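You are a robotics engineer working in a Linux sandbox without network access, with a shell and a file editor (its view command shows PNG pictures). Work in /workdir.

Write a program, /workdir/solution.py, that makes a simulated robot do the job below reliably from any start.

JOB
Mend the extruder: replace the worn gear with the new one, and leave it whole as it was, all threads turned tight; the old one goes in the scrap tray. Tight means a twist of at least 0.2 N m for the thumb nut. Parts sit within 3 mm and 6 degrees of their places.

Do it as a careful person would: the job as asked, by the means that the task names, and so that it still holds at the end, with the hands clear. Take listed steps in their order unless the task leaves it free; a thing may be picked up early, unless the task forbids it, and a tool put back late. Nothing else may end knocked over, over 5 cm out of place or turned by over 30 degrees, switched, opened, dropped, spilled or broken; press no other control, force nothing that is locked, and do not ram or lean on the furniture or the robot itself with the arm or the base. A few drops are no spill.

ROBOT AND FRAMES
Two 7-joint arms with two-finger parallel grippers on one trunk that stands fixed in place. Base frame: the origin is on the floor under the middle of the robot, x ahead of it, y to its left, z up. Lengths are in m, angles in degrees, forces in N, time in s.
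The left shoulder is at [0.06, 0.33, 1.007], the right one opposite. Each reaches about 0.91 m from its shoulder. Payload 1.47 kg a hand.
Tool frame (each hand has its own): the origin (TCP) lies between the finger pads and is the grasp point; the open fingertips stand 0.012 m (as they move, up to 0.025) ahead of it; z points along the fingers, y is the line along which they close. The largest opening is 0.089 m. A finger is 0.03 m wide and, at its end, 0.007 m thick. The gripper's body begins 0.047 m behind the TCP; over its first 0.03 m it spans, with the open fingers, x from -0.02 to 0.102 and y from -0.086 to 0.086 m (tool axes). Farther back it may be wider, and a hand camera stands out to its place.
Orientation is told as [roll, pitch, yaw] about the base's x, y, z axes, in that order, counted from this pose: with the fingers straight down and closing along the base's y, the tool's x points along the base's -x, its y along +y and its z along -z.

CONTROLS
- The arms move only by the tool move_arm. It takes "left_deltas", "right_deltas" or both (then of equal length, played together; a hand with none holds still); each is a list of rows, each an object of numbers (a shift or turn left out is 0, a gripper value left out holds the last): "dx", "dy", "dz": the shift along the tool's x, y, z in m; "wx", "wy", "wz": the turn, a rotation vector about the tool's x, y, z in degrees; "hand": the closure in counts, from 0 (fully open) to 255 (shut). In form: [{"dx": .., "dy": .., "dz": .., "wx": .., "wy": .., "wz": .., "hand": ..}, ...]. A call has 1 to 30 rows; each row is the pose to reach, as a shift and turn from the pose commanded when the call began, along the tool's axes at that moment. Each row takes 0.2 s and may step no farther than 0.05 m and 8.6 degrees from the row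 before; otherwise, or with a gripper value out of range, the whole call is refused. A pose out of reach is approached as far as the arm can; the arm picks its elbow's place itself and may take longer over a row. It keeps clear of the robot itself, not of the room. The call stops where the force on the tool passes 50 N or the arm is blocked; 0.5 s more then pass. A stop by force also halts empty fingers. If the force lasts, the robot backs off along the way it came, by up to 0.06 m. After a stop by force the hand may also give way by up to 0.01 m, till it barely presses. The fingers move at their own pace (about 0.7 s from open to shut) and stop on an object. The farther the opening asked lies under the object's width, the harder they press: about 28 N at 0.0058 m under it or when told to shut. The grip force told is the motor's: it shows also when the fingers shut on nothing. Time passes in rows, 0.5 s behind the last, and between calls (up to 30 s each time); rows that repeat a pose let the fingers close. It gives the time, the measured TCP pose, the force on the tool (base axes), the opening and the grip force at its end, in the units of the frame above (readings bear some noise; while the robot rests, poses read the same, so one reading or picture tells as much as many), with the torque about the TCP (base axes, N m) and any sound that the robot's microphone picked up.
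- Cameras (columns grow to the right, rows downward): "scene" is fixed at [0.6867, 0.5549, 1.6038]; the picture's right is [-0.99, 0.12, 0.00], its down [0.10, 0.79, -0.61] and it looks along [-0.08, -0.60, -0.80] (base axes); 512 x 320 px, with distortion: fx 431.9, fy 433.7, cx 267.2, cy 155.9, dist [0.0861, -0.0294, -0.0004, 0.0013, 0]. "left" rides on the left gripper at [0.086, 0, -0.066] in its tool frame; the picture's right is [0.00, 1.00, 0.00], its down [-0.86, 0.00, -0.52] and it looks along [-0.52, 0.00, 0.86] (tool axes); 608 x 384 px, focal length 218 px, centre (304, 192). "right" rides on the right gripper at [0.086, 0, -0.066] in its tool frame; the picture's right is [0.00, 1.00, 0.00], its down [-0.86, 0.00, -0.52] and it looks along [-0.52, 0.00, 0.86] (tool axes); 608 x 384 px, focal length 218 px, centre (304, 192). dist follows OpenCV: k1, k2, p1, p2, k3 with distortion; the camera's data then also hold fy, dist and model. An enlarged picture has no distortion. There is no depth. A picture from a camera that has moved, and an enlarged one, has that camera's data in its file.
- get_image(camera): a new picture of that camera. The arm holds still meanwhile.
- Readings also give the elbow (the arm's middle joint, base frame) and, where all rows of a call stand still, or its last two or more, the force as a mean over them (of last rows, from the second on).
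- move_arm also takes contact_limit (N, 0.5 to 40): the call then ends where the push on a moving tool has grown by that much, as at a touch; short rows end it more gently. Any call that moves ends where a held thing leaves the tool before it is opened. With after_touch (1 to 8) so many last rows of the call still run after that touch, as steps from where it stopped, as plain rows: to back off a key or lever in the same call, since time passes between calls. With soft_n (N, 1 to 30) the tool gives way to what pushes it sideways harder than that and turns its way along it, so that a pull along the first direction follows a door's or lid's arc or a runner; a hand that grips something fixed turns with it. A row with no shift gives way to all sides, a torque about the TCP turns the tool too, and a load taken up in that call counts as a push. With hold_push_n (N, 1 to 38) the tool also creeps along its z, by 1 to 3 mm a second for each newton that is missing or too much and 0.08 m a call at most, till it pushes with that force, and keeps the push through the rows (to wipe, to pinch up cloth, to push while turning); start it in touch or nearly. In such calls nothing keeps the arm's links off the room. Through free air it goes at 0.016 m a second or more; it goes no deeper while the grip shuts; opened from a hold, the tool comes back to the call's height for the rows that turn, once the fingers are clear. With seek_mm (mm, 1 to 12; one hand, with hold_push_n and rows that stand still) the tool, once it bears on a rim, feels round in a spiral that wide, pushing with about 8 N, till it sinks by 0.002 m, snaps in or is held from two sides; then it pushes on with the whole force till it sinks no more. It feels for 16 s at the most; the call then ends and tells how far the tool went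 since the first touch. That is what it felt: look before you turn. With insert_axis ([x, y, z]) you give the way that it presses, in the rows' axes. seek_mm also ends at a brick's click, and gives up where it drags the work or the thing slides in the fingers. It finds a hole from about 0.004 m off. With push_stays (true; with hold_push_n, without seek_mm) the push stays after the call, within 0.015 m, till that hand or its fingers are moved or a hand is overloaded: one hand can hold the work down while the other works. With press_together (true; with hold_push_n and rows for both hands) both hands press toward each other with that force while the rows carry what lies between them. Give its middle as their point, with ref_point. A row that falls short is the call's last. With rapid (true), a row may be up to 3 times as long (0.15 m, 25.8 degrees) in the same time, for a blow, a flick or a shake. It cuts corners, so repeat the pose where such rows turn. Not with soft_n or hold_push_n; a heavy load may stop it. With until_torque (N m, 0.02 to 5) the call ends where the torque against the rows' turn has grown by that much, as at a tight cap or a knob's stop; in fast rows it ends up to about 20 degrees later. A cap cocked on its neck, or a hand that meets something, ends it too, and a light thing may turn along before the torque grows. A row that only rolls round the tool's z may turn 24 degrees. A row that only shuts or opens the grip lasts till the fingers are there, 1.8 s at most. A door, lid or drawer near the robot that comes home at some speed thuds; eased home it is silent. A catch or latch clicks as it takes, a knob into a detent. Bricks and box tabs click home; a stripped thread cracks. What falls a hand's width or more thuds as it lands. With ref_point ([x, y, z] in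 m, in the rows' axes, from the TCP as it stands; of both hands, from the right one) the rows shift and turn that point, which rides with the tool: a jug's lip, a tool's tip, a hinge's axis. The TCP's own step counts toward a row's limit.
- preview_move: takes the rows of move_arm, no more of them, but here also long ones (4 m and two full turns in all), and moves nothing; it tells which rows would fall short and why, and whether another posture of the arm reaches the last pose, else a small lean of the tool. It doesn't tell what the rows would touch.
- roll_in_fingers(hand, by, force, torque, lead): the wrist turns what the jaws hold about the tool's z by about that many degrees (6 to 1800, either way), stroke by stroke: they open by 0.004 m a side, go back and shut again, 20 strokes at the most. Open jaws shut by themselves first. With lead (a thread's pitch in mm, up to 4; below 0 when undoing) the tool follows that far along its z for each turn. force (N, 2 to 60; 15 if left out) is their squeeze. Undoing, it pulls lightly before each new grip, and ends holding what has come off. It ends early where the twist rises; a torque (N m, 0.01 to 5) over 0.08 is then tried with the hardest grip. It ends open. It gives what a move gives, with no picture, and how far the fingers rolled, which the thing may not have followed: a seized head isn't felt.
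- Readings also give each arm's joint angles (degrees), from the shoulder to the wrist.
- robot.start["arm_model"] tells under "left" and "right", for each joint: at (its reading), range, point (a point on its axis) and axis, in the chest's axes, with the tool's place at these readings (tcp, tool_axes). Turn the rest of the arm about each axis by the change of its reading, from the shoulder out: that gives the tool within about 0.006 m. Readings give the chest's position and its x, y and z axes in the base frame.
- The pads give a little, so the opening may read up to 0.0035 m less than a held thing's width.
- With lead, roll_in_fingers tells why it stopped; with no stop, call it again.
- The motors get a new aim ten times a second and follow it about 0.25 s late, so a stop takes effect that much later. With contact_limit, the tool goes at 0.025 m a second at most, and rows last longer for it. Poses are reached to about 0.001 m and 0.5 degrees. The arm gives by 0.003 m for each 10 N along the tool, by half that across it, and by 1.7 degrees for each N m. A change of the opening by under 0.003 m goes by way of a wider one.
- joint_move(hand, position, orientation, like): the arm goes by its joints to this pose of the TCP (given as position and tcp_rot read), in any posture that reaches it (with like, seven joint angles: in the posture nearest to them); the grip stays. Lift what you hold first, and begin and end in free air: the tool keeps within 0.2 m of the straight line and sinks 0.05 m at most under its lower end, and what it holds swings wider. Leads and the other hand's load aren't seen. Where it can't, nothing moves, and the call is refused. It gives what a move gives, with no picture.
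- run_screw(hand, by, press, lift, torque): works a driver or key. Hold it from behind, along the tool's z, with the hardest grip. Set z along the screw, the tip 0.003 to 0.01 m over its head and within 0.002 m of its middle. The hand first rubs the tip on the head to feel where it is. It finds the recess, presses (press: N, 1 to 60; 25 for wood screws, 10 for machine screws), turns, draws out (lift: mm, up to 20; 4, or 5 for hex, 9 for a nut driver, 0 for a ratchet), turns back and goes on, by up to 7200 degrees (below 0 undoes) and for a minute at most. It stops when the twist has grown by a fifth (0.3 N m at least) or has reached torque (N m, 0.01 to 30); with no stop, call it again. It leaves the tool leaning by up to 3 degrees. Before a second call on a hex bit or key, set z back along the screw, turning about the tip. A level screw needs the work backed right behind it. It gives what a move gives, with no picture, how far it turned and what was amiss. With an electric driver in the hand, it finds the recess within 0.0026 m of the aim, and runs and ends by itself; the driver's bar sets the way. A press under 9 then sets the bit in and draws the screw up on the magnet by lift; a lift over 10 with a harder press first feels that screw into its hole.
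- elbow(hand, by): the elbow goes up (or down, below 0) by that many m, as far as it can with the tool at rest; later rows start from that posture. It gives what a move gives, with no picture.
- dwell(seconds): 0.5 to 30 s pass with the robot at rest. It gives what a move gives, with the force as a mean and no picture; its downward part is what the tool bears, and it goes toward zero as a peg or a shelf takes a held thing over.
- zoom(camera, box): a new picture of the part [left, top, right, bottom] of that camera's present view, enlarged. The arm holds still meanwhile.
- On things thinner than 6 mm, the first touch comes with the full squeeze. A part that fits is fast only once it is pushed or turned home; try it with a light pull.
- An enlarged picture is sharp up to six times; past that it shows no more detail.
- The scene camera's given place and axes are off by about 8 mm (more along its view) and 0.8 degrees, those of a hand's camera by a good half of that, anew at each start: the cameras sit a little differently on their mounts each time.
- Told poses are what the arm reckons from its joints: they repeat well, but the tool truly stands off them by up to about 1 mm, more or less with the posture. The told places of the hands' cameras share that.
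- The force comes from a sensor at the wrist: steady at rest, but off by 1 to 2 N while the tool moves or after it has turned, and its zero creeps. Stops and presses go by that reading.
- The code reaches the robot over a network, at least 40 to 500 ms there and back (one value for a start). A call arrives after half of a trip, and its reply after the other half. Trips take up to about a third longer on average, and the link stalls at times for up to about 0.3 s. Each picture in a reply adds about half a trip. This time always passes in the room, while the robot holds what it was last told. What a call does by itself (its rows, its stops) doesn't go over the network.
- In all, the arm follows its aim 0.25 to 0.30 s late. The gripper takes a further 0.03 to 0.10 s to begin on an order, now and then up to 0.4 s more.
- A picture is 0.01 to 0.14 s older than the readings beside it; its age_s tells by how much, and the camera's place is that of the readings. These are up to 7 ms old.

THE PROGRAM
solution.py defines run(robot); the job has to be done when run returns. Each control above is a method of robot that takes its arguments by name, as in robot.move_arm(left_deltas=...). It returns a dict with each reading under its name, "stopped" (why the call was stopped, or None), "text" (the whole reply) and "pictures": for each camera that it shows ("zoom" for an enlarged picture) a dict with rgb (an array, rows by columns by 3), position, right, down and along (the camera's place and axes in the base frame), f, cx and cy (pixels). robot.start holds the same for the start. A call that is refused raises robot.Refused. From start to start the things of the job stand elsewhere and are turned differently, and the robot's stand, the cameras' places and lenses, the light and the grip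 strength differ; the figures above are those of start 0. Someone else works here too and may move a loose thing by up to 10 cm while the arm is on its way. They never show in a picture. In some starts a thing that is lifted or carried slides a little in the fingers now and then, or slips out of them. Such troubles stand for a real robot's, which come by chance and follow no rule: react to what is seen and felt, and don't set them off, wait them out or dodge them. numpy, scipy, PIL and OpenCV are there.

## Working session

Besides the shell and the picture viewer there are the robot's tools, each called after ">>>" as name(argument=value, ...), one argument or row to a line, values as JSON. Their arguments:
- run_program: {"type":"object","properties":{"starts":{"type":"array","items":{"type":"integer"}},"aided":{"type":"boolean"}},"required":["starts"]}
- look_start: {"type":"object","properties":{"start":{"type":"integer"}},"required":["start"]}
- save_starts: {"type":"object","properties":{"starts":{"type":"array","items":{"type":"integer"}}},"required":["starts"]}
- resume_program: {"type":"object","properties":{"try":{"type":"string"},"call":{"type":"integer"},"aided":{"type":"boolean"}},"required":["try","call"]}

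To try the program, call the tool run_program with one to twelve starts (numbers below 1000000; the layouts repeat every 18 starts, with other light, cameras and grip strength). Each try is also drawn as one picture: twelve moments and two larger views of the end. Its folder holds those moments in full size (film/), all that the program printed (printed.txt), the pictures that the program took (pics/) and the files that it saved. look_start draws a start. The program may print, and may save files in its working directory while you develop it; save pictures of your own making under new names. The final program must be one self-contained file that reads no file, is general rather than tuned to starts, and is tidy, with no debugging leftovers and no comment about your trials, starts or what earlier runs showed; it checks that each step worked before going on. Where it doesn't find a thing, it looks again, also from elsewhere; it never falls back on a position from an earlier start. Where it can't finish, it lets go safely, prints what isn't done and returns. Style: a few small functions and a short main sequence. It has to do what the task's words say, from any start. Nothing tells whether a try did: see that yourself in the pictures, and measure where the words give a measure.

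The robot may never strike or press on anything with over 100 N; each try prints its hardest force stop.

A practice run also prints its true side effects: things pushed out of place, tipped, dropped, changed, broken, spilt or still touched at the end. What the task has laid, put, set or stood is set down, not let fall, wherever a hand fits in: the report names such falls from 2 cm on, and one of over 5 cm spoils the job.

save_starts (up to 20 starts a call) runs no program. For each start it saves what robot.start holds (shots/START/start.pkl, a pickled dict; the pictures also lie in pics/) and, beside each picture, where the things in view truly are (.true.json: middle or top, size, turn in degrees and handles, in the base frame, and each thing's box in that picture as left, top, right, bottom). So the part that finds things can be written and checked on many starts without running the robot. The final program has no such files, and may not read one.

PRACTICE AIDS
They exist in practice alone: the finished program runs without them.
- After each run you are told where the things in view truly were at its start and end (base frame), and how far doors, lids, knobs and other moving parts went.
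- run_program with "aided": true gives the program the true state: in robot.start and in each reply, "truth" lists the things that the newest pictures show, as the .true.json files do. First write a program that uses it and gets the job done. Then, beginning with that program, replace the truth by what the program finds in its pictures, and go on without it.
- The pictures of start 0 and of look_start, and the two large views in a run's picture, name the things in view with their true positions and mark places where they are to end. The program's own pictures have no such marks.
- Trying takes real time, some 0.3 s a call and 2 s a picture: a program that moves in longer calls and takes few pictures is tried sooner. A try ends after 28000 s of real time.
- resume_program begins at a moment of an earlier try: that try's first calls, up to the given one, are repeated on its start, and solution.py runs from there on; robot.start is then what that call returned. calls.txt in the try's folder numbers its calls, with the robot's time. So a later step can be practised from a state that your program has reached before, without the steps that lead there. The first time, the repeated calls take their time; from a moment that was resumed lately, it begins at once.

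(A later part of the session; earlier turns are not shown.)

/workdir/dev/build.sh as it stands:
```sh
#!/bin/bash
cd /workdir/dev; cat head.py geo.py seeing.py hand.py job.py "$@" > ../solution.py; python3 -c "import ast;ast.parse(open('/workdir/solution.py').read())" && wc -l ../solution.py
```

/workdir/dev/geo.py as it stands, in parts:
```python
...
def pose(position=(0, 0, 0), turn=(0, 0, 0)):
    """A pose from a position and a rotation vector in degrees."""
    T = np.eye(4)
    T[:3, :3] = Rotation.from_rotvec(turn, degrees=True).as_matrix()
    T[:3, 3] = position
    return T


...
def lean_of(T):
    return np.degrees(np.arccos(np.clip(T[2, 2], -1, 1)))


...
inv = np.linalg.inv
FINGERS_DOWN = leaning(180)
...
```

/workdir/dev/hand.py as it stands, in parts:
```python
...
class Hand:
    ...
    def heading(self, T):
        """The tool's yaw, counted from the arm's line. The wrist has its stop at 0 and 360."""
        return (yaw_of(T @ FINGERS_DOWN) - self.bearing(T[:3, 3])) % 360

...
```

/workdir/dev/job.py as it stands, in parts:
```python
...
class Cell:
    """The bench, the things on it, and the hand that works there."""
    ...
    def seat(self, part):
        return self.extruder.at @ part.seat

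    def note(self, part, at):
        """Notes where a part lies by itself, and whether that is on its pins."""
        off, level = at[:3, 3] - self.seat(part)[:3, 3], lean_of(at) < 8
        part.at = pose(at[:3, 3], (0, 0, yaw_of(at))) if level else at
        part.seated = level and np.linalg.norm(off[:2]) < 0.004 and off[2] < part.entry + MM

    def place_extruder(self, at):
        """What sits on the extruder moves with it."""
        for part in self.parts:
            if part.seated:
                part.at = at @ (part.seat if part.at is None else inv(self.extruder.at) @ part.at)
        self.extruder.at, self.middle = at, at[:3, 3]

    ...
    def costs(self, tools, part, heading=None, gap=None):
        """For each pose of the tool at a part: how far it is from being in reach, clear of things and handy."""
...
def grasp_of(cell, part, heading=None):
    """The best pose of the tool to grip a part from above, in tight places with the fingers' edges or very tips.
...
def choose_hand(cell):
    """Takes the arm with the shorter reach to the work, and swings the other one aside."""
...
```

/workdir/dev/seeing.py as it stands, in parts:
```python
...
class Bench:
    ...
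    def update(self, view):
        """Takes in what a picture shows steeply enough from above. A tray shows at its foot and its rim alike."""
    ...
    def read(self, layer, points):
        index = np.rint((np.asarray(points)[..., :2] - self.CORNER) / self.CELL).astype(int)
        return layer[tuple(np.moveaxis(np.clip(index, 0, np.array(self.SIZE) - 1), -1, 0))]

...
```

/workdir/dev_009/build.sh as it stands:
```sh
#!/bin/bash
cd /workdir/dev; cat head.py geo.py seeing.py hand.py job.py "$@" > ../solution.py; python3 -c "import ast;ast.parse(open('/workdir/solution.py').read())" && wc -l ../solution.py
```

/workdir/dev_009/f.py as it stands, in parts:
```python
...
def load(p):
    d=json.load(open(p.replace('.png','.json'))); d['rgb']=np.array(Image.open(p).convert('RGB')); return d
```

```bash
cd /workdir; sed -n 900,1290p solution.py
```

```text
    for _ in range(3):
        cell.travel(cell.hand.drawn_in(shifted(grasp, 0.04 * UP)), part.opening)
        if part.seated:
            cell.sight_extruder()
        cell.sight(part, 0.003 if part.seated else 0.008)
        grasp = grasp_of(cell, part)
        if np.linalg.norm(turn_of(inv(grasp) @ cell.hand.aim)) < 25:
            return grasp
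    raise Trouble(f"the {part.name} looks different each time")


def drag_out(cell, part):
    """Draws a part into the open with the shut fingers' tips pressed on its top."""
    hand, corners = cell.hand, carry(part.at, part.corners)
    top = np.r_[part.at[:2, 3], corners[:, 2].max()]
    halo = corners + 0.5 * (corners - top) * (1, 1, 0) + 0.003 * UP
    ways = np.array([0.03 * spin(a)[:3, 0] for a in range(0, 360, 20)])
    way = ways[np.argmin(sum(cell.intrusion(halo + k * ways[:, None], part, 0) for k in (0.3, 0.6, 1, 1.5)))]
    tools = [shifted(tool_pose(top, yaw) @ leaning(lean) @ pose(-fingertip(0) * UP), 0.25 * lean * MM * UP)
             for yaw in range(0, 360, 20) for lean in (0, 20)]
    cell.travel(shifted(cell.best(tools, part, gap=0), 0.015 * UP), 0)
    if hand.lower(0.025, 3):
        hand.rise(-0.001)
        hand.follow([shifted(hand.aim, way)], step=0.003)
    hand.rise(0.03, step=0.015)
    part.at = None
    cell.bumps.clear()


def approach(cell, part, heading=None):
    """Brings the open fingers down round a part. One that they have twice failed to get round is moved first."""
    hand, grasp = cell.hand, hover(cell, part, heading)
    if not part.seated and sum(np.linalg.norm((bump - grasp)[:2, 3]) < 0.04 for bump in cell.bumps) >= 2:
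        drag_out(cell, part)
        grasp = hover(cell, part, heading)
    if hand.feel(shifted(grasp, 0.02 * UP), 5) or hand.feel(grasp, 5):
        if np.linalg.norm((hand.at - grasp)[:3, 3]) > 0.004:
            cell.bumps.append(grasp)
            raise Trouble(f"the fingers met something at the {part.name}")


def close_on(cell, part):
    cell.hand.grip(0)
    if not cell.hand.grips(part.width):
        cell.hand.grip(part.opening)
        cell.bumps.append(cell.hand.aim)
        raise Trouble(f"the fingers did not close on the {part.name}")


def lift(cell, part):
    """Lifts the gripped part, clear of its pins if it is on them. The pads have squared and centred it."""
    cell.held, cell.in_hand = part, inv(cell.hand.at) @ part.at
    cell.in_hand[1, 3] = 0
    if part is cell.cover:
        y = cell.in_hand[:3, 1]
        cell.in_hand[:3, :3] = pose(turn=np.degrees(np.cross(y, (0, np.sign(y[1]), 0))))[:3, :3] @ cell.in_hand[:3, :3]
    stuck = cell.hand.lower(-part.entry - 0.004, 5)
    cell.check_grip()
    if stuck:
        let_go(cell)
        raise Trouble(f"the {part.name} did not come away")
    part.seated = False
    cell.bumps.clear()
    cell.sight_held()


def take(cell, part):
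    if cell.held is not part:
        approach(cell, part)
        close_on(cell, part)
        lift(cell, part)


def held_square(cell):
    return lean_of(cell.in_hand @ FINGERS_DOWN) < 12 and abs(cell.in_hand[0, 3]) < 0.006


def take_square(cell, part):
    """Takes a part upright in the middle of the fingers, by way of the bench where it can't be had so at once."""
    take(cell, part)
    if not held_square(cell):
        lay_aside(cell, part)
        take(cell, part)


def release(cell):
    """Notes that the held part now stands by itself."""
    part, cell.held = cell.held, None
    cell.note(part, cell.hand.at @ cell.in_hand)


def let_go(cell):
    cell.hand.grip(cell.held.opening)
    release(cell)
    cell.hand.rise(0.03, step=0.015)


def placing(cell, spot, floor):
    """The best pose of the tool to set the held part down on a spot. A steep hand points away from the robot."""
    part, tool = cell.held, leaning(righting_lean(cell.in_hand)) @ pose(-cell.in_hand[:3, 3])
    middle = np.r_[spot[:2], floor - carry(FINGERS_DOWN @ tool @ cell.in_hand, part.corners)[:, 2].min()]
    tipped = lean_of(FINGERS_DOWN @ tool @ cell.in_hand) > 45
    return cell.best([cell.hand.headed(middle, a) @ tool for a in range(0, 360, 15)], part, 180 if tipped else None)


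def set_down(cell, spot, floor, kind):
    """Stands the held part on a spot, feeling for the floor there."""
    part, hand = cell.held, cell.hand
    cell.travel(shifted(placing(cell, spot, floor), 0.025 * UP))
    cell.chart()
    if not cell.bench.shows(kind, spot, part.radius + 0.01):
        raise Trouble(f"the place for the {part.name} has changed")
    cell.sight_held()
    goal = placing(cell, spot, floor)
    touched = hand.feel(shifted(goal, 0.008 * UP), 3) or hand.lower(0.014, 3)
    cell.check_grip()
    if not touched or hand.at[2, 3] - goal[2, 3] > 0.007:
        raise Trouble(f"the {part.name} did not come to stand")
    let_go(cell)
    cell.sight(part)


def lay_aside(cell, part):
    """Stands a part upright on the bare bench."""
    for _ in range(5):
        take(cell, part)
        to_lean = lean_of(cell.in_hand @ FINGERS_DOWN) > 35
        set_down(cell, cell.free_spot(part, to_lean), cell.bench.height, Bench.FREE)
        if lean_of(part.at) < 10:
            return
    raise Trouble(f"the {part.name} won't stand upright")


def line_up(cell, part, heading=None):
    """Holds the part upright just over its pins. Gives the tool's pose for the part on its seat."""
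    hand = cell.hand
    take_square(cell, part)
    seatings = lambda: [cell.seat(part) @ spin(a) @ inv(cell.in_hand) for a in part.yaws]
    cell.travel(hand.drawn_in(shifted(cell.best(seatings(), part, heading), (part.entry + 0.018) * UP)))
    for _ in range(4):
        cell.sight_extruder()
        if not cell.sight_held():
            lay_aside(cell, part)
            raise Trouble(f"the {part.name} was not to be seen in the fingers")
        goal = min(seatings(), key=lambda T: np.linalg.norm(turn_of(inv(T) @ hand.aim)))
        over = shifted(goal, (part.entry + 0.004) * UP)
        miss = (hand.at - over) @ cell.in_hand[:, 3]
        if np.linalg.norm(miss[:2]) < 0.7 * MM and abs(miss[2]) < 2 * MM:
            break
        if hand.feel(over, 5):
            cell.check_grip()
            raise Trouble(f"the {part.name} met something over its seat")
    return goal


def check_seated(cell, part):
    cell.sight_extruder()
    cell.sight(part, 0.003)
    off = np.linalg.norm((part.at - cell.seat(part))[:3, 3])
    if off > 2.5 * MM:
        raise Trouble(f"the {part.name} is {off / MM:.1f} mm off its seat")


def fit(cell, part):
    """Slides the gear or the cover down onto its seat."""
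    hand = cell.hand
    goal = line_up(cell, part)
    hand.lower(hand.at[2, 3] - goal[2, 3] + 0.003, 6)
    cell.check_grip()
    if (hand.at @ cell.in_hand)[2, 3] - cell.seat(part)[2, 3] > 1.5 * MM:
        raise Trouble(f"the {part.name} did not go down onto its seat")
    let_go(cell)
    check_seated(cell, part)


# ---------------------------------------------------------------- the thumb nut

PITCH, STROKE = 0.001, 270
PRESS = 0.004
TIGHT = 0.28


def regrip_nut(cell, heading):
    """Turns the open fingers back round the nut and grips it anew. Gives its height over the seat."""
    hand, nut = cell.hand, cell.nut
    hand.grip(nut.opening)
    hand.roll(hand.heading(hand.aim) - heading)
    cell.sight(nut, 0.005)
    over = nut.holds[0] + fingertip(nut.width) - nut.bite
    hand.move(hand.headed(nut.at[:3, 3] + over * UP, heading), step=0.01)
    close_on(cell, nut)
    return nut.at[2, 3] - cell.seat(nut)[2, 3]


def turn_nut(cell, degrees, **options):
    cut_short = cell.hand.roll(degrees, PITCH * degrees / 360, **options)
    cell.nut.at = shifted(cell.nut.at, -PITCH * degrees / 360 * UP) @ spin(-degrees)
    return cut_short


def on_thread(cell):
    """A light pull tells whether the thread holds the nut. If not, the nut is left a little raised."""
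    hand, start = cell.hand, cell.hand.aim
    holds = hand.follow([shifted(start, 0.003 * UP)], step=0.0005, contact_limit=3) and hand.grips(cell.nut.width)
    if holds:
        hand.move(start)
    else:
        cell.nut.at = shifted(cell.nut.at, 0.003 * UP)
    return holds


def undo_nut(cell):
    """While the nut is tight, the hand presses the extruder onto the bench so that it does not turn along."""
    hand, nut = cell.hand, cell.nut
    approach(cell, nut, heading=45)
    for stroke in range(14):
        height = regrip_nut(cell, 45)
        if stroke == 0 or height < 0.4 * MM:
            hand.rise(-PRESS)
            turn_nut(cell, -60, pace=6)
            hand.rise(PRESS)
            turn_nut(cell, 60 - STROKE)
        else:
            turn_nut(cell, -STROKE)
        if height > nut.entry - 2 * MM and not on_thread(cell):
            return lift(cell, nut)
    raise Trouble("the thumb nut does not come off")


def start_nut(cell):
    """Sets the nut on the stud and turns it about its own axis, pressing lightly, till the thread has it."""
    hand, nut = cell.hand, cell.nut
    line_up(cell, nut, heading=315)
    touched = hand.lower(0.012, 3)
    cell.check_grip()
    if not touched:
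        raise Trouble("the thumb nut did not meet the stud")
    hand.rise(-0.0015)
    axis = pose((hand.aim @ cell.in_hand)[:3, 3])
    angles = np.arange(7.5, STROKE, 7.5)
    hand.follow([axis @ pose((0, 0, -PITCH * a / 360), (0, 0, -a)) @ inv(axis) @ hand.aim for a in angles])
    hand.rise(0.0015)
    if not on_thread(cell):
        raise Trouble("the thread did not take the thumb nut")
    release(cell)


def twist_home(cell):
    """One slow stroke with the extruder pressed onto the bench. Once the nut bears on the cover it goes on
    in small steps. Gives whether the twist, read at rest, has come up to tight."""
    hand = cell.hand
    hand.rise(-PRESS)
    if any(turn_nut(cell, 45, pace=3, until_torque=0.15) for _ in range(STROKE // 45 - 1)):
        hand.rise(-PRESS)
        for _ in range(18):
            turn_nut(cell, 3)
            if hand.moment[2] > TIGHT:
                return True
    hand.rise(PRESS)
    return False


def tighten_nut(cell):
    for _ in range(16):
        if regrip_nut(cell, 315) > 1.3 * MM:
            turn_nut(cell, STROKE, until_torque=0.2)
        elif twist_home(cell):
            cell.hand.grip(cell.nut.opening)
            cell.hand.rise(0.035, step=0.015)
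            return check_seated(cell, cell.nut)
    raise Trouble("the thumb nut does not get tight")


# ---------------------------------------------------------------- the job

def choose_hand(cell):
    """Takes the arm with the shorter reach to the work, and swings the other one aside."""
    robot = cell.robot
    view = View(robot.start["pictures"]["scene"])
    cell.bench.update(view)
    cell.middle = cell.dark_base(view)
    if cell.middle is None:
        cell.middle = np.array([0.55, 0, cell.bench.height])
    masks, relief = colours(view.rgb), cell.bench.relief(cell.middle)
    level = cell.bench.height + 0.015
    places = [(cell.middle, 0.58)] + [(p, 0.63) for p in blobs(view, masks["red"], level, 0.004, 0.02)]
    places += [(p, 0.68) for p in blobs(view, masks["brass"], level, 0.0001, 0.0007) if cell.bench.read(relief, p) < 0.04]
    strain = lambda hand: max(np.linalg.norm((p - hand.shoulder)[:2]) - easy for p, easy in places)
    cell.hand, idle = sorted((Hand(robot, "left"), Hand(robot, "right")), key=strain)
    idle.unfold(idle.headed(idle.shoulder + (0.28, 0.08 * idle.mirror, 0.05), 180 - 130 * idle.mirror))
    hand, toward = cell.hand, (cell.middle - cell.hand.shoulder) * (1, 1, 0)
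    hand.unfold(hand.headed(hand.shoulder + 0.42 * toward / np.linalg.norm(toward), 180 - 140 * hand.mirror))


def survey(cell):
    hand = cell.hand
    hand.grip(0.04)
    if not hand.calibrate():
        raise Trouble("the camera does not see the fingers")
    for part in (cell.nut, cell.cover, cell.worn_gear):
        part.seated = True
    cell.find_extruder()
    cell.find(cell.new_gear)
    hover(cell, cell.nut, heading=45)
    error = cell.nut.at[2, 3] - cell.seat(cell.nut)[2, 3]
    cell.nut.at = shifted(cell.nut.at, -error * UP)
    cell.place_extruder(shifted(cell.extruder.at, error * UP))
    cell.bench.height = cell.extruder.at[2, 3] - PLATE_HEIGHT


def take_off_nut(cell):
    cell.find(cell.nut)
    if cell.nut.seated:
        undo_nut(cell)
    lay_aside(cell, cell.nut)


def scrap_worn_gear(cell):
    tray = cell.find_tray()
    take_square(cell, cell.worn_gear)
    set_down(cell, tray, cell.bench.height + TRAY_FLOOR, Bench.RED)


def screw_on_nut(cell):
    nut = cell.nut
    cell.find(nut)
    if nut.seated:
        approach(cell, nut, heading=315)
        close_on(cell, nut)
        if not on_thread(cell):
            lift(cell, nut)
    if not nut.seated:
        start_nut(cell)
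    tighten_nut(cell)


def back_off(cell):
    """Frees the hand from whatever it was at. A part that is stuck is let go."""
    hand = cell.hand
    cell.check_grip()
    if not cell.held:
        hand.grip(hand.gap + 0.012)
    stuck = hand.lower(-0.03, 10)
    cell.check_grip()
    if stuck and cell.held:
        let_go(cell)


def attempt(cell, step, tries=16):
    """Gives whether the step was done. After a mishap it begins anew from how things then stand."""
    for again in range(tries):
        try:
            if again and cell.hand:
                back_off(cell)
            step(cell)
            return True
        except (Trouble, cell.robot.Refused) as trouble:
            print(f"Mishap: {trouble}.")
    return False


def withdraw(cell):
    """Sets down what the hand still holds and lifts it clear."""
    if cell.held:
        lay_aside(cell, cell.held)
    cell.hand.grip(cell.hand.gap + 0.012)
    cell.travel(cell.raised(cell.hand.aim, 0.25))


STEPS = [("choose an arm", choose_hand),
         ("find the extruder and the new gear", survey),
         ("take off the thumb nut", take_off_nut),
         ("take off the cover", lambda cell: lay_aside(cell, cell.cover)),
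         ("put the worn gear in the scrap tray", scrap_worn_gear),
         ("fit the new gear", lambda cell: fit(cell, cell.new_gear)),
         ("fit the cover", lambda cell: fit(cell, cell.cover)),
         ("screw the thumb nut on tight", screw_on_nut)]


def run(robot):
    cell = Cell(robot)
    to_do = list(STEPS)
    while to_do and attempt(cell, to_do[0][1]):
        to_do.pop(0)
    if cell.hand:
        attempt(cell, withdraw)
    print("Not done: " + ", ".join(name for name, _ in to_do) + "." if to_do else "The extruder is mended.")
```

```bash
cd /workdir; cat dev/dbg.py dev/x2.py dev/f.py lg.sh; ls shots runs
```

```text
# ================================================================ logging (development only)
import time as _time, traceback as _tb, pickle as _pickle
np.set_printoptions(precision=1, suppress=True, linewidth=200)
_S = {"n": 0, "truth": {}, "side": "left", "t": 0, "at": None, "fits": []}
_NAMES = {id(NUT): "nut", id(COVER): "cover", id(GEAR): "gear", id(EXTRUDER): "extruder"}


class _Logged:
    def __init__(self, robot):
        self._r, self.start, self.Refused = robot, robot.start, robot.Refused

    def __getattr__(self, name):
        def call(**kw):
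            r = getattr(self._r, name)(**kw)
            _S["n"] += 1
            for t in r.get("truth", []) or []:
                if "centre" in t: _S["truth"][t["name"]] = (t["centre"], t["yaw"], t["tilt"])
            side = kw.get("hand") or ("left" if "left_deltas" in kw else "right" if "right_deltas" in kw else _S["side"])
            if name in ("zoom", "get_image"):
                return r
            _S["side"], _S["t"] = side, r["time"]
            g = lambda k: r[side + "_" + k]
            rows = kw.get(side + "_deltas", [{}]); last = rows[-1]
            opts = {k: v for k, v in kw.items() if "deltas" not in k and k not in ("like", "hand", "position", "orientation")}
            who = "<".join(f.name for f in _tb.extract_stack()[-2:-8:-1] if f.name not in ("play", "follow", "move", "<lambda>", "run", "_run", "wrapped"))
            print(f"  #{_S['n']} t{r['time']:.0f} {who[:34]} n{len(rows)} h{rows[0].get('hand','')} {opts or ''} p{np.array(g('position'))*1000} r{g('tcp_rot')} F{g('contact_force')} Mz{g('moment')[2]} gap{g('finger_gap')*1000:.1f}"
                  + (f" STOP {r['stopped'][:130]}" if r["stopped"] else "")
                  + "".join(" !" + l[:150] for l in r["text"].split("\n") if "reach" in l or "sound" in l.lower() or "heard" in l or "microphone" in l))
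            return r
        return call


_locate = locate
def locate(view, shape, T, reach, depth, freedom, turns=(np.eye(4),)):
    t0 = _time.process_time()
    R, share = _locate(view, shape, T, reach, depth, freedom, turns)
    name = _NAMES.get(id(shape), "fingers")
    who = "<".join(f.name for f in _tb.extract_stack()[-2:-6:-1] if f.name not in ("measure", "wrapped", "recognise"))
    key = {"nut": ["thumb nut"], "cover": ["gear cover"], "gear": ["new gear", "worn gear"], "extruder": ["extruder"]}.get(name, [])
    true = [_S["truth"][k] for k in key if k in _S["truth"]]
    true = min(true, key=lambda t: np.linalg.norm(np.array(t[0]) - R[:3, 3])) if true else None
    H = inv(_S['hand'].at) @ R
    txt = f"FIT #{_S['n']} {name} {who} share {share:.2f} at {R[:3,3]*1000} yaw {yaw_of(R):.1f} lean {lean_of(R):.1f} moved {(R-T)[:3,3]*1000} intool {H[:3,3]*1000}"
    print(txt, f"true {true}" if true else "", f"cpu {_time.process_time()-t0:.1f} bias {_S['hand'].bias*1000}")
    if not _S["fits"] or _S["fits"][-1]["n"] != _S["n"] or _S["fits"][-1]["share"] < share: _S["fits"].append(dict(n=_S["n"], name=name, who=who, camera=view.camera, tool=_S['hand'].at, at=_S["at"], f=view.f, centre=view.centre, guess=T, R=R, share=share, reach=reach, depth=depth,
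                           freedom=freedom, turns=turns, gap=_S["gap"], true=true, others=[(_NAMES.get(id(s), "fingers"), P) for s, P in view.in_the_way],
                           png=cv2.imencode(".png", view.rgb)[1].tobytes()))
    return R, share


_read = Hand.read
def _logged_read(self, reply):
    _read(self, reply); _S["at"], _S["gap"], _S["hand"] = self.at, float(self.gap), self
Hand.read = _logged_read

_init = Trouble.__init__
def _trouble(self, *a):
    _init(self, *a); print("TROUBLE", str(a[0])[:90], " ".join(f"{k[:5]}{v}".replace(" ", "") for k, v in _S["truth"].items() if k in ("thumb nut", "gear cover", "new gear", "worn gear", "extruder")))
Trouble.__init__ = _trouble

_run = run
def run(robot):
    import sys as _sys
    _out = _sys.stdout; _sys.stdout = _log = open("log.txt", "w", buffering=1)
    try:
        _run(_Logged(robot))
    except Exception:
        _tb.print_exc(file=_log)
    finally:
        _sys.stdout = _out; _log.close()
        _lines = open("log.txt").read().split("\n")
        for _l in [l for l in _lines if not l.startswith(("  #", "FIT", "TROUBLE")) and l][-14:]: print(_l[:110])
        _pickle.dump(_S["fits"], open("fits.pkl", "wb"))
        print("END t", _S["t"], "calls", _S["n"])


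# ================================================================ test harness (development only)
import random as _random
_rng, _MODE = _random.Random(), "drop"
_NUT_F = [disc(13, -7, 2, sides=12), disc(7, 2, 7), disc(3.3, 7, 7.01), disc(3.3, -7.01, -7)]
_GEAR_F = [disc(9, -9.4, 0), disc(8.4, -10, -9.4), disc(10, 0, 10), disc(2.75, 10, 10.01), disc(2.75, -10.01, -10)]
_NAMES.update({id(_NUT_F): "nut", id(_GEAR_F): "gear"})


def _swap(part, shape, holds):
    part.shape, part.holds = shape, np.array(holds) * MM
    part.corners = np.concatenate([p.starts for p in shape])


def _flip_test(cell):
    for part, F, hf, N, hn in ((cell.nut, _NUT_F, (-2.5, -2.5), NUT, (2.5, 2.5)), (cell.new_gear, _GEAR_F, (-5, 5), GEAR, (5, -5))):
        print("TEST flipping", part.name)
        _swap(part, F, hf); part.at = part.at @ leaning(180)
        attempt(cell, lambda c: lay_aside(c, part), 4)
        _swap(part, N, hn); part.at = None
        print("TEST righting", part.name, _S["truth"].get(part.name))
        attempt(cell, lambda c: lay_aside(c, part), 4)
        print("TEST righted", part.name, _S["truth"].get(part.name))


def _tight_test(cell):
    approach(cell, cell.nut, heading=315); close_on(cell, cell.nut); cell.hand.rise(-PRESS)
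    out = []
    for k in range(30):
        turn_nut(cell, 1.5); out.append(f"{cell.hand.moment[2]:.2f}/{_S['truth']['thumb nut'][1]:.0f}")
        if cell.hand.moment[2] > 0.42: break
    print("TEST twist", " ".join(out[-11:]))
    cell.hand.grip(cell.nut.opening); cell.hand.rise(0.035)


_D = {"cell": None, "due": None, "done": {}, "lateral": False}
_lift = lift
def lift(cell, part):
    _D["cell"], _D["due"] = cell, None
    if _MODE == "drop" and _D["done"].get(part.name, 0) < 1 and _rng.random() < (0.55 if part in (cell.nut, cell.cover) else 0.9):
        _D["lateral"] = _rng.random() < 0.65
        _D["due"] = _S["t"] + _rng.uniform(0, 12)
    return _lift(cell, part)


_play = Hand.play
def _dropping_play(self, steps, gap=None, **options):
    cell = _D["cell"]
    if cell and cell.held and _D["due"] is not None and gap is None and len(steps) > 2:
        sideways = np.linalg.norm((self.aim[:3, :3] @ steps[-1][0])[:2]) > 0.05
        if sideways if _D["lateral"] else _S["t"] + 0.2 * len(steps) + 1 > _D["due"]:
            _D["due"] = None; _D["done"][cell.held.name] = 1
            k = _rng.randrange(len(steps))
            rows = [dict(zip(("dx", "dy", "dz", "wx", "wy", "wz"), map(float, np.r_[step]))) for step in steps]
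            rows[k]["hand"] = int(255 * (1 - (cell.held.width + 0.012) / FULL_GAP))
            print("TEST drop", cell.held.name, "near", carry(self.aim, steps[k][0]) * 1000)
            self.read(self.robot.move_arm(**{f"{self.side}_deltas": rows})); self.aim = self.at
            if self.at[2, 3] < 0.87: _play(self, [(self.at[2, :3] * 0.03, (0, 0, 0))])
            self.grip(0)
            return "the held thing left the tool"
    return _play(self, steps, gap, **options)
Hand.play = _dropping_play

_note = Cell.note
def _logged_note(self, part, at):
    if part.at is None: print("TEST found", part.name, at[:3, 3] * 1000, f"tilt {lean_of(at):.0f}", _S["truth"].get({"cover": "gear cover"}.get(part.name, part.name)))
    _note(self, part, at)
Cell.note = _logged_note

_FLIPS = [[0.3956, 0.2398, 1.1087], [0.3817, 0.0882, 1.0918], [0.3405, 0.1949, 1.1089], [0.4284, 0.1764, 1.0041]]
_run2 = run
def run(robot):
    global _MODE
    _rng.seed(int(robot.start["pictures"]["scene"]["rgb"].sum()) + _SEED)
    if any(np.allclose(robot.start["left_position"], p, atol=0.0006) for p in _FLIPS):
        _MODE = "flip"
        STEPS.insert(3, ("flip test", _flip_test)); STEPS.append(("twist test", _tight_test))
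    _run2(robot)
_SEED = 0
import pickle, sys
exec(open('/workdir/dev/head.py').read()+open('/workdir/dev/geo.py').read()+open('/workdir/dev/seeing.py').read()+open('/workdir/dev/hand.py').read()+open('/workdir/dev/job.py').read())
np.set_printoptions(precision=1, suppress=True, linewidth=200)
SH={'nut':NUT,'cover':COVER,'gear':GEAR,'extruder':EXTRUDER}
def fits(run): return {f['n']:f for f in pickle.load(open(f'/workdir/runs/{run}/fits.pkl','rb'))}
def mkview(f):
    rgb=cv2.imdecode(np.frombuffer(f['png'],np.uint8),1)
    c=f['camera']
    v=View(dict(rgb=rgb,f=f['f'],cx=f['centre'][0]+.5,cy=f['centre'][1]+.5,position=c[:3,3],right=c[:3,0],down=c[:3,1],along=c[:3,2]))
    v.in_the_way=[(SH.get(n) or fingers(f['gap']),P) for n,P in f['others']]
    return v
def drawn(v,items,k=2):
    im=cv2.resize(v.rgb,None,fx=k,fy=k,interpolation=cv2.INTER_CUBIC)
    for shape,T,col in items:
        p,_=v.edges(shape,T,5)
        for u in (v.pixels(carry(T,p))+.5)*k: cv2.circle(im,(int(u[0]),int(u[1])),1,col,-1)
    return im
def save(name,ims,cols=1):
    ims=list(ims)
    while len(ims)%cols: ims.append(ims[0]*0)
    cv2.imwrite(name,np.vstack([np.hstack(ims[i:i+cols]) for i in range(0,len(ims),cols)])[...,::-1])
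import glob,json
from PIL import Image
def load(p):
    d=json.load(open(p.replace('.png','.json'))); d['rgb']=np.array(Image.open(p).convert('RGB')); return d
#!/bin/bash
# usage: lg.sh run [from_call] [to_call]
python3 - "$@" <<'PY'
import re,sys
run=sys.argv[1]; a=int(sys.argv[2]) if len(sys.argv)>2 else 0; b=int(sys.argv[3]) if len(sys.argv)>3 else 10**9
n=0; best=None
def flush():
    global best
    if best: print(best[1])
    best=None
for l in open(f'/workdir/runs/{run}/log.txt'):
    l=l.rstrip('\n'); m=re.match(r'\s*(?:FIT )?#(\d+)',l)
    if m:
        k=int(m.group(1))
        if k!=n: flush()
        n=k
    if not a<=n<=b or l.startswith('Mishap'): continue
    for p,r in ((r'_dropping_play<',''),('stopped in row','row'),(r'the force on the tool changed by as much as was asked.*','touch'),(r' cpu .*',''),('<run',''),(r'\((left|right) hand\)',''),(r"\{'contact_limit': (\d+)\}",r'cl\1'),(r'!(left|right) hand out of reach, approached as far as the arm can:','!OOR'),(r' moved \[[^\]]*\]',''),(r'\s+',' '),(r', ',','),(r'\[ ','['),(r'\b0\.','.'),(r' h ',' ')):
        l=re.sub(p,r,l)
    if l.startswith('FIT'):
        s=float(re.search(r'share (\S+)',l).group(1))
        if not best or s>best[0]: best=(s,l)
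    else:
        flush(); print(l[:230])
flush()
PY
runs:
002_start0
003_start1
004_start1
005_start1
006_start0
006_start5
007_start1
008_start0
008_start1
008_start2
008_start5
009_start10
009_start11
009_start12
009_start13
009_start14
009_start15
009_start3
009_start4
009_start6
009_start7
009_start8
009_start9
010_start0
010_start1
010_start10
010_start12
010_start13
010_start14
010_start16
010_start17
010_start2
010_start4
010_start5
010_start9

shots:
0
1
10
11
12
13
14
15
16
17
2
3
4
5
6
7
8
9
```

```bash
cd /workdir/dev; sed -i 's/id(GEAR): "gear", id(EXTRUDER)/id(GEAR): "gear", id(BANDED_GEAR): "worn", id(EXTRUDER)/; s/"gear": \["new gear", "worn gear"\]/"gear": ["new gear"], "worn": ["worn gear"]/' dbg.py; sed -i "s/'gear':GEAR,/'gear':GEAR,'worn':BANDED_GEAR,/" f.py
cat > t11.py <<'E'
from f import *
import time
class R:
    Refused=RuntimeError
    def __init__(s,st): s.start=st
    def joint_move(s,hand,position,orientation,like):
        r=dict(s.start); r[hand+'_position']=position; r[hand+'_tcp_rot']=orientation; return r
for k in range(18):
    st=pickle.load(open(f'/workdir/shots/{k}/start.pkl','rb'))
    cell=Cell(R(st)); t=time.time(); choose_hand(cell)
    tr=json.load(open(glob.glob(f'/workdir/shots/{k}/pics/*scene.true.json')[0]))
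    tr=tr if isinstance(tr,list) else tr.get('things',tr)
    T={t['name']:t for t in tr}
    if k==0: print(T.keys(), T['new gear'])
    ex=T['extruder']; c=np.array(ex.get('centre',ex.get('middle')))
    print(k,cell.hand.side,(cell.middle-c)[:2]*1000,end=' ')
    cell.place_extruder(pose((c[0],c[1],0.8),(0,0,ex['yaw'])))
    for p in (cell.nut,cell.cover,cell.worn_gear): p.seated=True; p.at=cell.seat(p)
    g=np.array(T['new gear']['centre']); cell.note(cell.new_gear,pose(g))
    for p in (cell.nut,cell.cover,cell.worn_gear,cell.new_gear):
        t=time.time(); G=grasp_of(cell,p,45 if p is cell.nut else None); H=inv(G)@p.at
        print(f'| lean {lean_of(G@FINGERS_DOWN):.0f} h{cell.hand.heading(G):.0f} {H[:3,3]*1000} c{cell.costs([G],p)[0]:.0f} {time.time()-t:.1f}s',end=' ')
        if p is not cell.new_gear: p.at=None; p.seated=False
    print()
E
python3 t11.py
```

```text
dict_keys(['new gear', 'gear cover', 'thumb nut', 'worn gear', 'scrap tray']) {'name': 'new gear', 'centre': [0.71, 0.143, 0.75], 'size': [0.02, 0.02, 0.02], 'yaw': 166.0, 'tilt': 0, 'foot_top_z': [0.74, 0.76], 'box': [228, 238, 237, 251]}Traceback (most recent call last):
  File "/workdir/dev/t11.py", line 15, in <module>
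    ex=T['extruder']; c=np.array(ex.get('centre',ex.get('middle')))
       ~^^^^^^^^^^^^
KeyError: 'extruder'
```

```bash
cd /workdir/dev; python3 - <<'E'
import re
s=open('t11.py').read()
s=s.replace("""    tr=json.load(open(glob.glob(f'/workdir/shots/{k}/pics/*scene.true.json')[0]))
    tr=tr if isinstance(tr,list) else tr.get('things',tr)
    T={t['name']:t for t in tr}
""","""    T={}
    for p in glob.glob(f'/workdir/shots/{k}/pics/*.true.json'):
        tr=json.load(open(p)); tr=tr if isinstance(tr,list) else tr.get('things',tr)
        T.update({t['name']:t for t in tr})
    if 'new gear' not in T or 'gear cover' not in T: print(k,'skip'); continue
""").replace("T['extruder']","T['gear cover']").replace("    if k==0: print(T.keys(), T['new gear'])\n","")
open('t11.py','w').write(s)
E
python3 t11.py
```

```text
0 left [ 1.6 -4.5] | lean 0 h47 [ 0.  -0.  21.1] c8 0.1s | lean 0 h69 [ 0.   0.  19.5] c0 0.1s | lean 0 h49 [ 0.  -0.  26.2] c8 0.1s | lean 0 h56 [ 0.  -0.  26.2] c0 0.6s 
1 left [ 1.6 12.2] | lean 0 h44 [ 0.  -0.  21.1] c8 0.1s | lean 0 h76 [-0.  -0.  19.5] c0 0.1s | lean 0 h56 [ 0.  -0.  26.2] c8 0.1s | lean 10 h56 [ 0.9  0.  26.1] c3 0.6s 
2 left [  3.4 -13.7] | lean 0 h50 [-0.   0.  21.1] c8 0.1s | lean 0 h71 [ 0.   0.  19.5] c0 0.1s | lean 0 h51 [ 0.   0.  26.2] c8 0.1s | lean 10 h40 [ 0.9  0.  26.1] c3 0.5s 
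3 left [ -6.4 -14.5] | lean 0 h41 [ 0.  -0.  21.1] c8 0.1s | lean 0 h73 [-0.  -0.  19.5] c0 0.1s | lean 0 h53 [-0.   0.  26.2] c8 0.1s | lean 10 h140 [-0.9  0.  26.1] c4 0.6s 
4 left [-9.7 10.8] | lean 0 h50 [-0.   0.  21.1] c8 0.1s | lean 0 h71 [ 0.   0.  19.5] c0 0.1s | lean 0 h51 [ 0.   0.  26.2] c8 0.1s | lean 0 h36 [-0.  -0.  26.2] c0 0.6s 
5 right [-2.9 -0.3] | lean 0 h50 [-0.   0.  21.1] c13 0.1s | lean 0 h199 [ 0.   0.  19.5] c1 0.1s | lean 0 h179 [ 0.   0.  26.2] c9 0.1s | lean 10 h317 [ 0.9  0.  26.1] c3 0.6s 
6 right [-6.5  7.6] | lean 0 h47 [-0.   0.  21.1] c13 0.1s | lean 0 h196 [ 0.   0.  19.5] c1 0.1s | lean 0 h176 [ 0.   0.  26.2] c10 0.1s | lean 10 h322 [ 0.9  0.  26.1] c3 0.7s 
7 left [ 5.2 -3.7] | lean 0 h41 [ 0.   0.  21.1] c9 0.1s | lean 0 h125 [ 0.   0.  19.5] c1 0.1s | lean 0 h105 [ 0.   0.  26.2] c9 0.1s | lean 0 h59 [ 0.   0.  26.2] c0 0.7s 
8 right [-6.2 -5.6] | lean 0 h45 [-0.   0.  21.1] c13 0.1s | lean 0 h194 [ 0.   0.  19.5] c1 0.1s | lean 0 h334 [ 0.   0.  26.2] c9 0.1s | lean 10 h320 [ 0.9  0.  26.1] c3 0.7s 
9 right [-0.2 10.1] | lean 0 h42 [-0.   0.  21.1] c13 0.1s | lean 0 h191 [ 0.   0.  19.5] c1 0.1s | lean 0 h331 [-0.   0.  26.2] c9 0.1s | lean 0 h324 [-0.  -0.  26.2] c0 0.7s 
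10 left [ 20.2 -13. ] | lean 0 h41 [ 0.   0.  21.1] c9 0.1s | lean 0 h125 [ 0.   0.  19.5] c1 0.1s | lean 0 h105 [ 0.   0.  26.2] c9 0.1s | lean 0 h78 [-0.   0.  26.2] c0 0.7s 
11 left [15.7 16.8] | lean 0 h44 [ 0.  -0.  21.1] c8 0.1s | lean 0 h76 [-0.  -0.  19.5] c0 0.1s | lean 0 h56 [ 0.  -0.  26.2] c8 0.1s | lean 10 h42 [ 0.9  0.  26.1] c4 0.7s 
12 right [ 3.3 22.7] | lean 0 h50 [ 0.   0.  21.1] c11 0.1s | lean 0 h231 [ 0.   0.  19.5] c1 0.1s | lean 0 h211 [ 0.   0.  26.2] c9 0.1s | lean 0 h318 [ 0.  -0.  26.2] c0 0.7s 
13 left [3.9 7.3] | lean 0 h49 [ 0.   0.  21.1] c8 0.1s | lean 0 h81 [ 0.   0.  19.5] c0 0.1s | lean 0 h61 [ 0.  -0.  26.2] c8 0.1s | lean 0 h38 [ 0.   0.  26.2] c0 0.7s 
14 right [-10.7  14. ] | lean 0 h49 [-0.  -0.  21.1] c13 0.1s | lean 0 h198 [ 0.   0.  19.5] c1 0.1s | lean 0 h178 [ 0.   0.  26.2] c9 0.1s | lean 30 h105 [-2.5  0.  25.5] c11 0.7s 
15 left [ 1.4 11. ] | lean 0 h41 [ 0.  -0.  21.1] c8 0.1s | lean 0 h73 [-0.  -0.  19.5] c0 0.1s | lean 0 h53 [-0.   0.  26.2] c8 0.1s | lean 20 h136 [-1.7  0.  25.9] c7 0.7s 
16 left [ 2.8 12.3] | lean 0 h49 [ 0.   0.  21.1] c8 0.1s | lean 0 h81 [ 0.   0.  19.5] c0 0.1s | lean 0 h61 [ 0.  -0.  26.2] c8 0.1s | lean 0 h37 [ 0.  -0.  26.2] c0 0.7s 
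17 left [-9.7  7.7] | lean 0 h44 [ 0.  -0.  21.1] c8 0.1s | lean 0 h76 [-0.  -0.  19.5] c0 0.1s | lean 0 h56 [ 0.  -0.  26.2] c8 0.1s | lean 0 h37 [ 0.   0.  26.2] c0 0.7s 
```

```bash
cd /workdir/dev; ./build.sh dbg.py
```

```text
1362 ../solution.py
```

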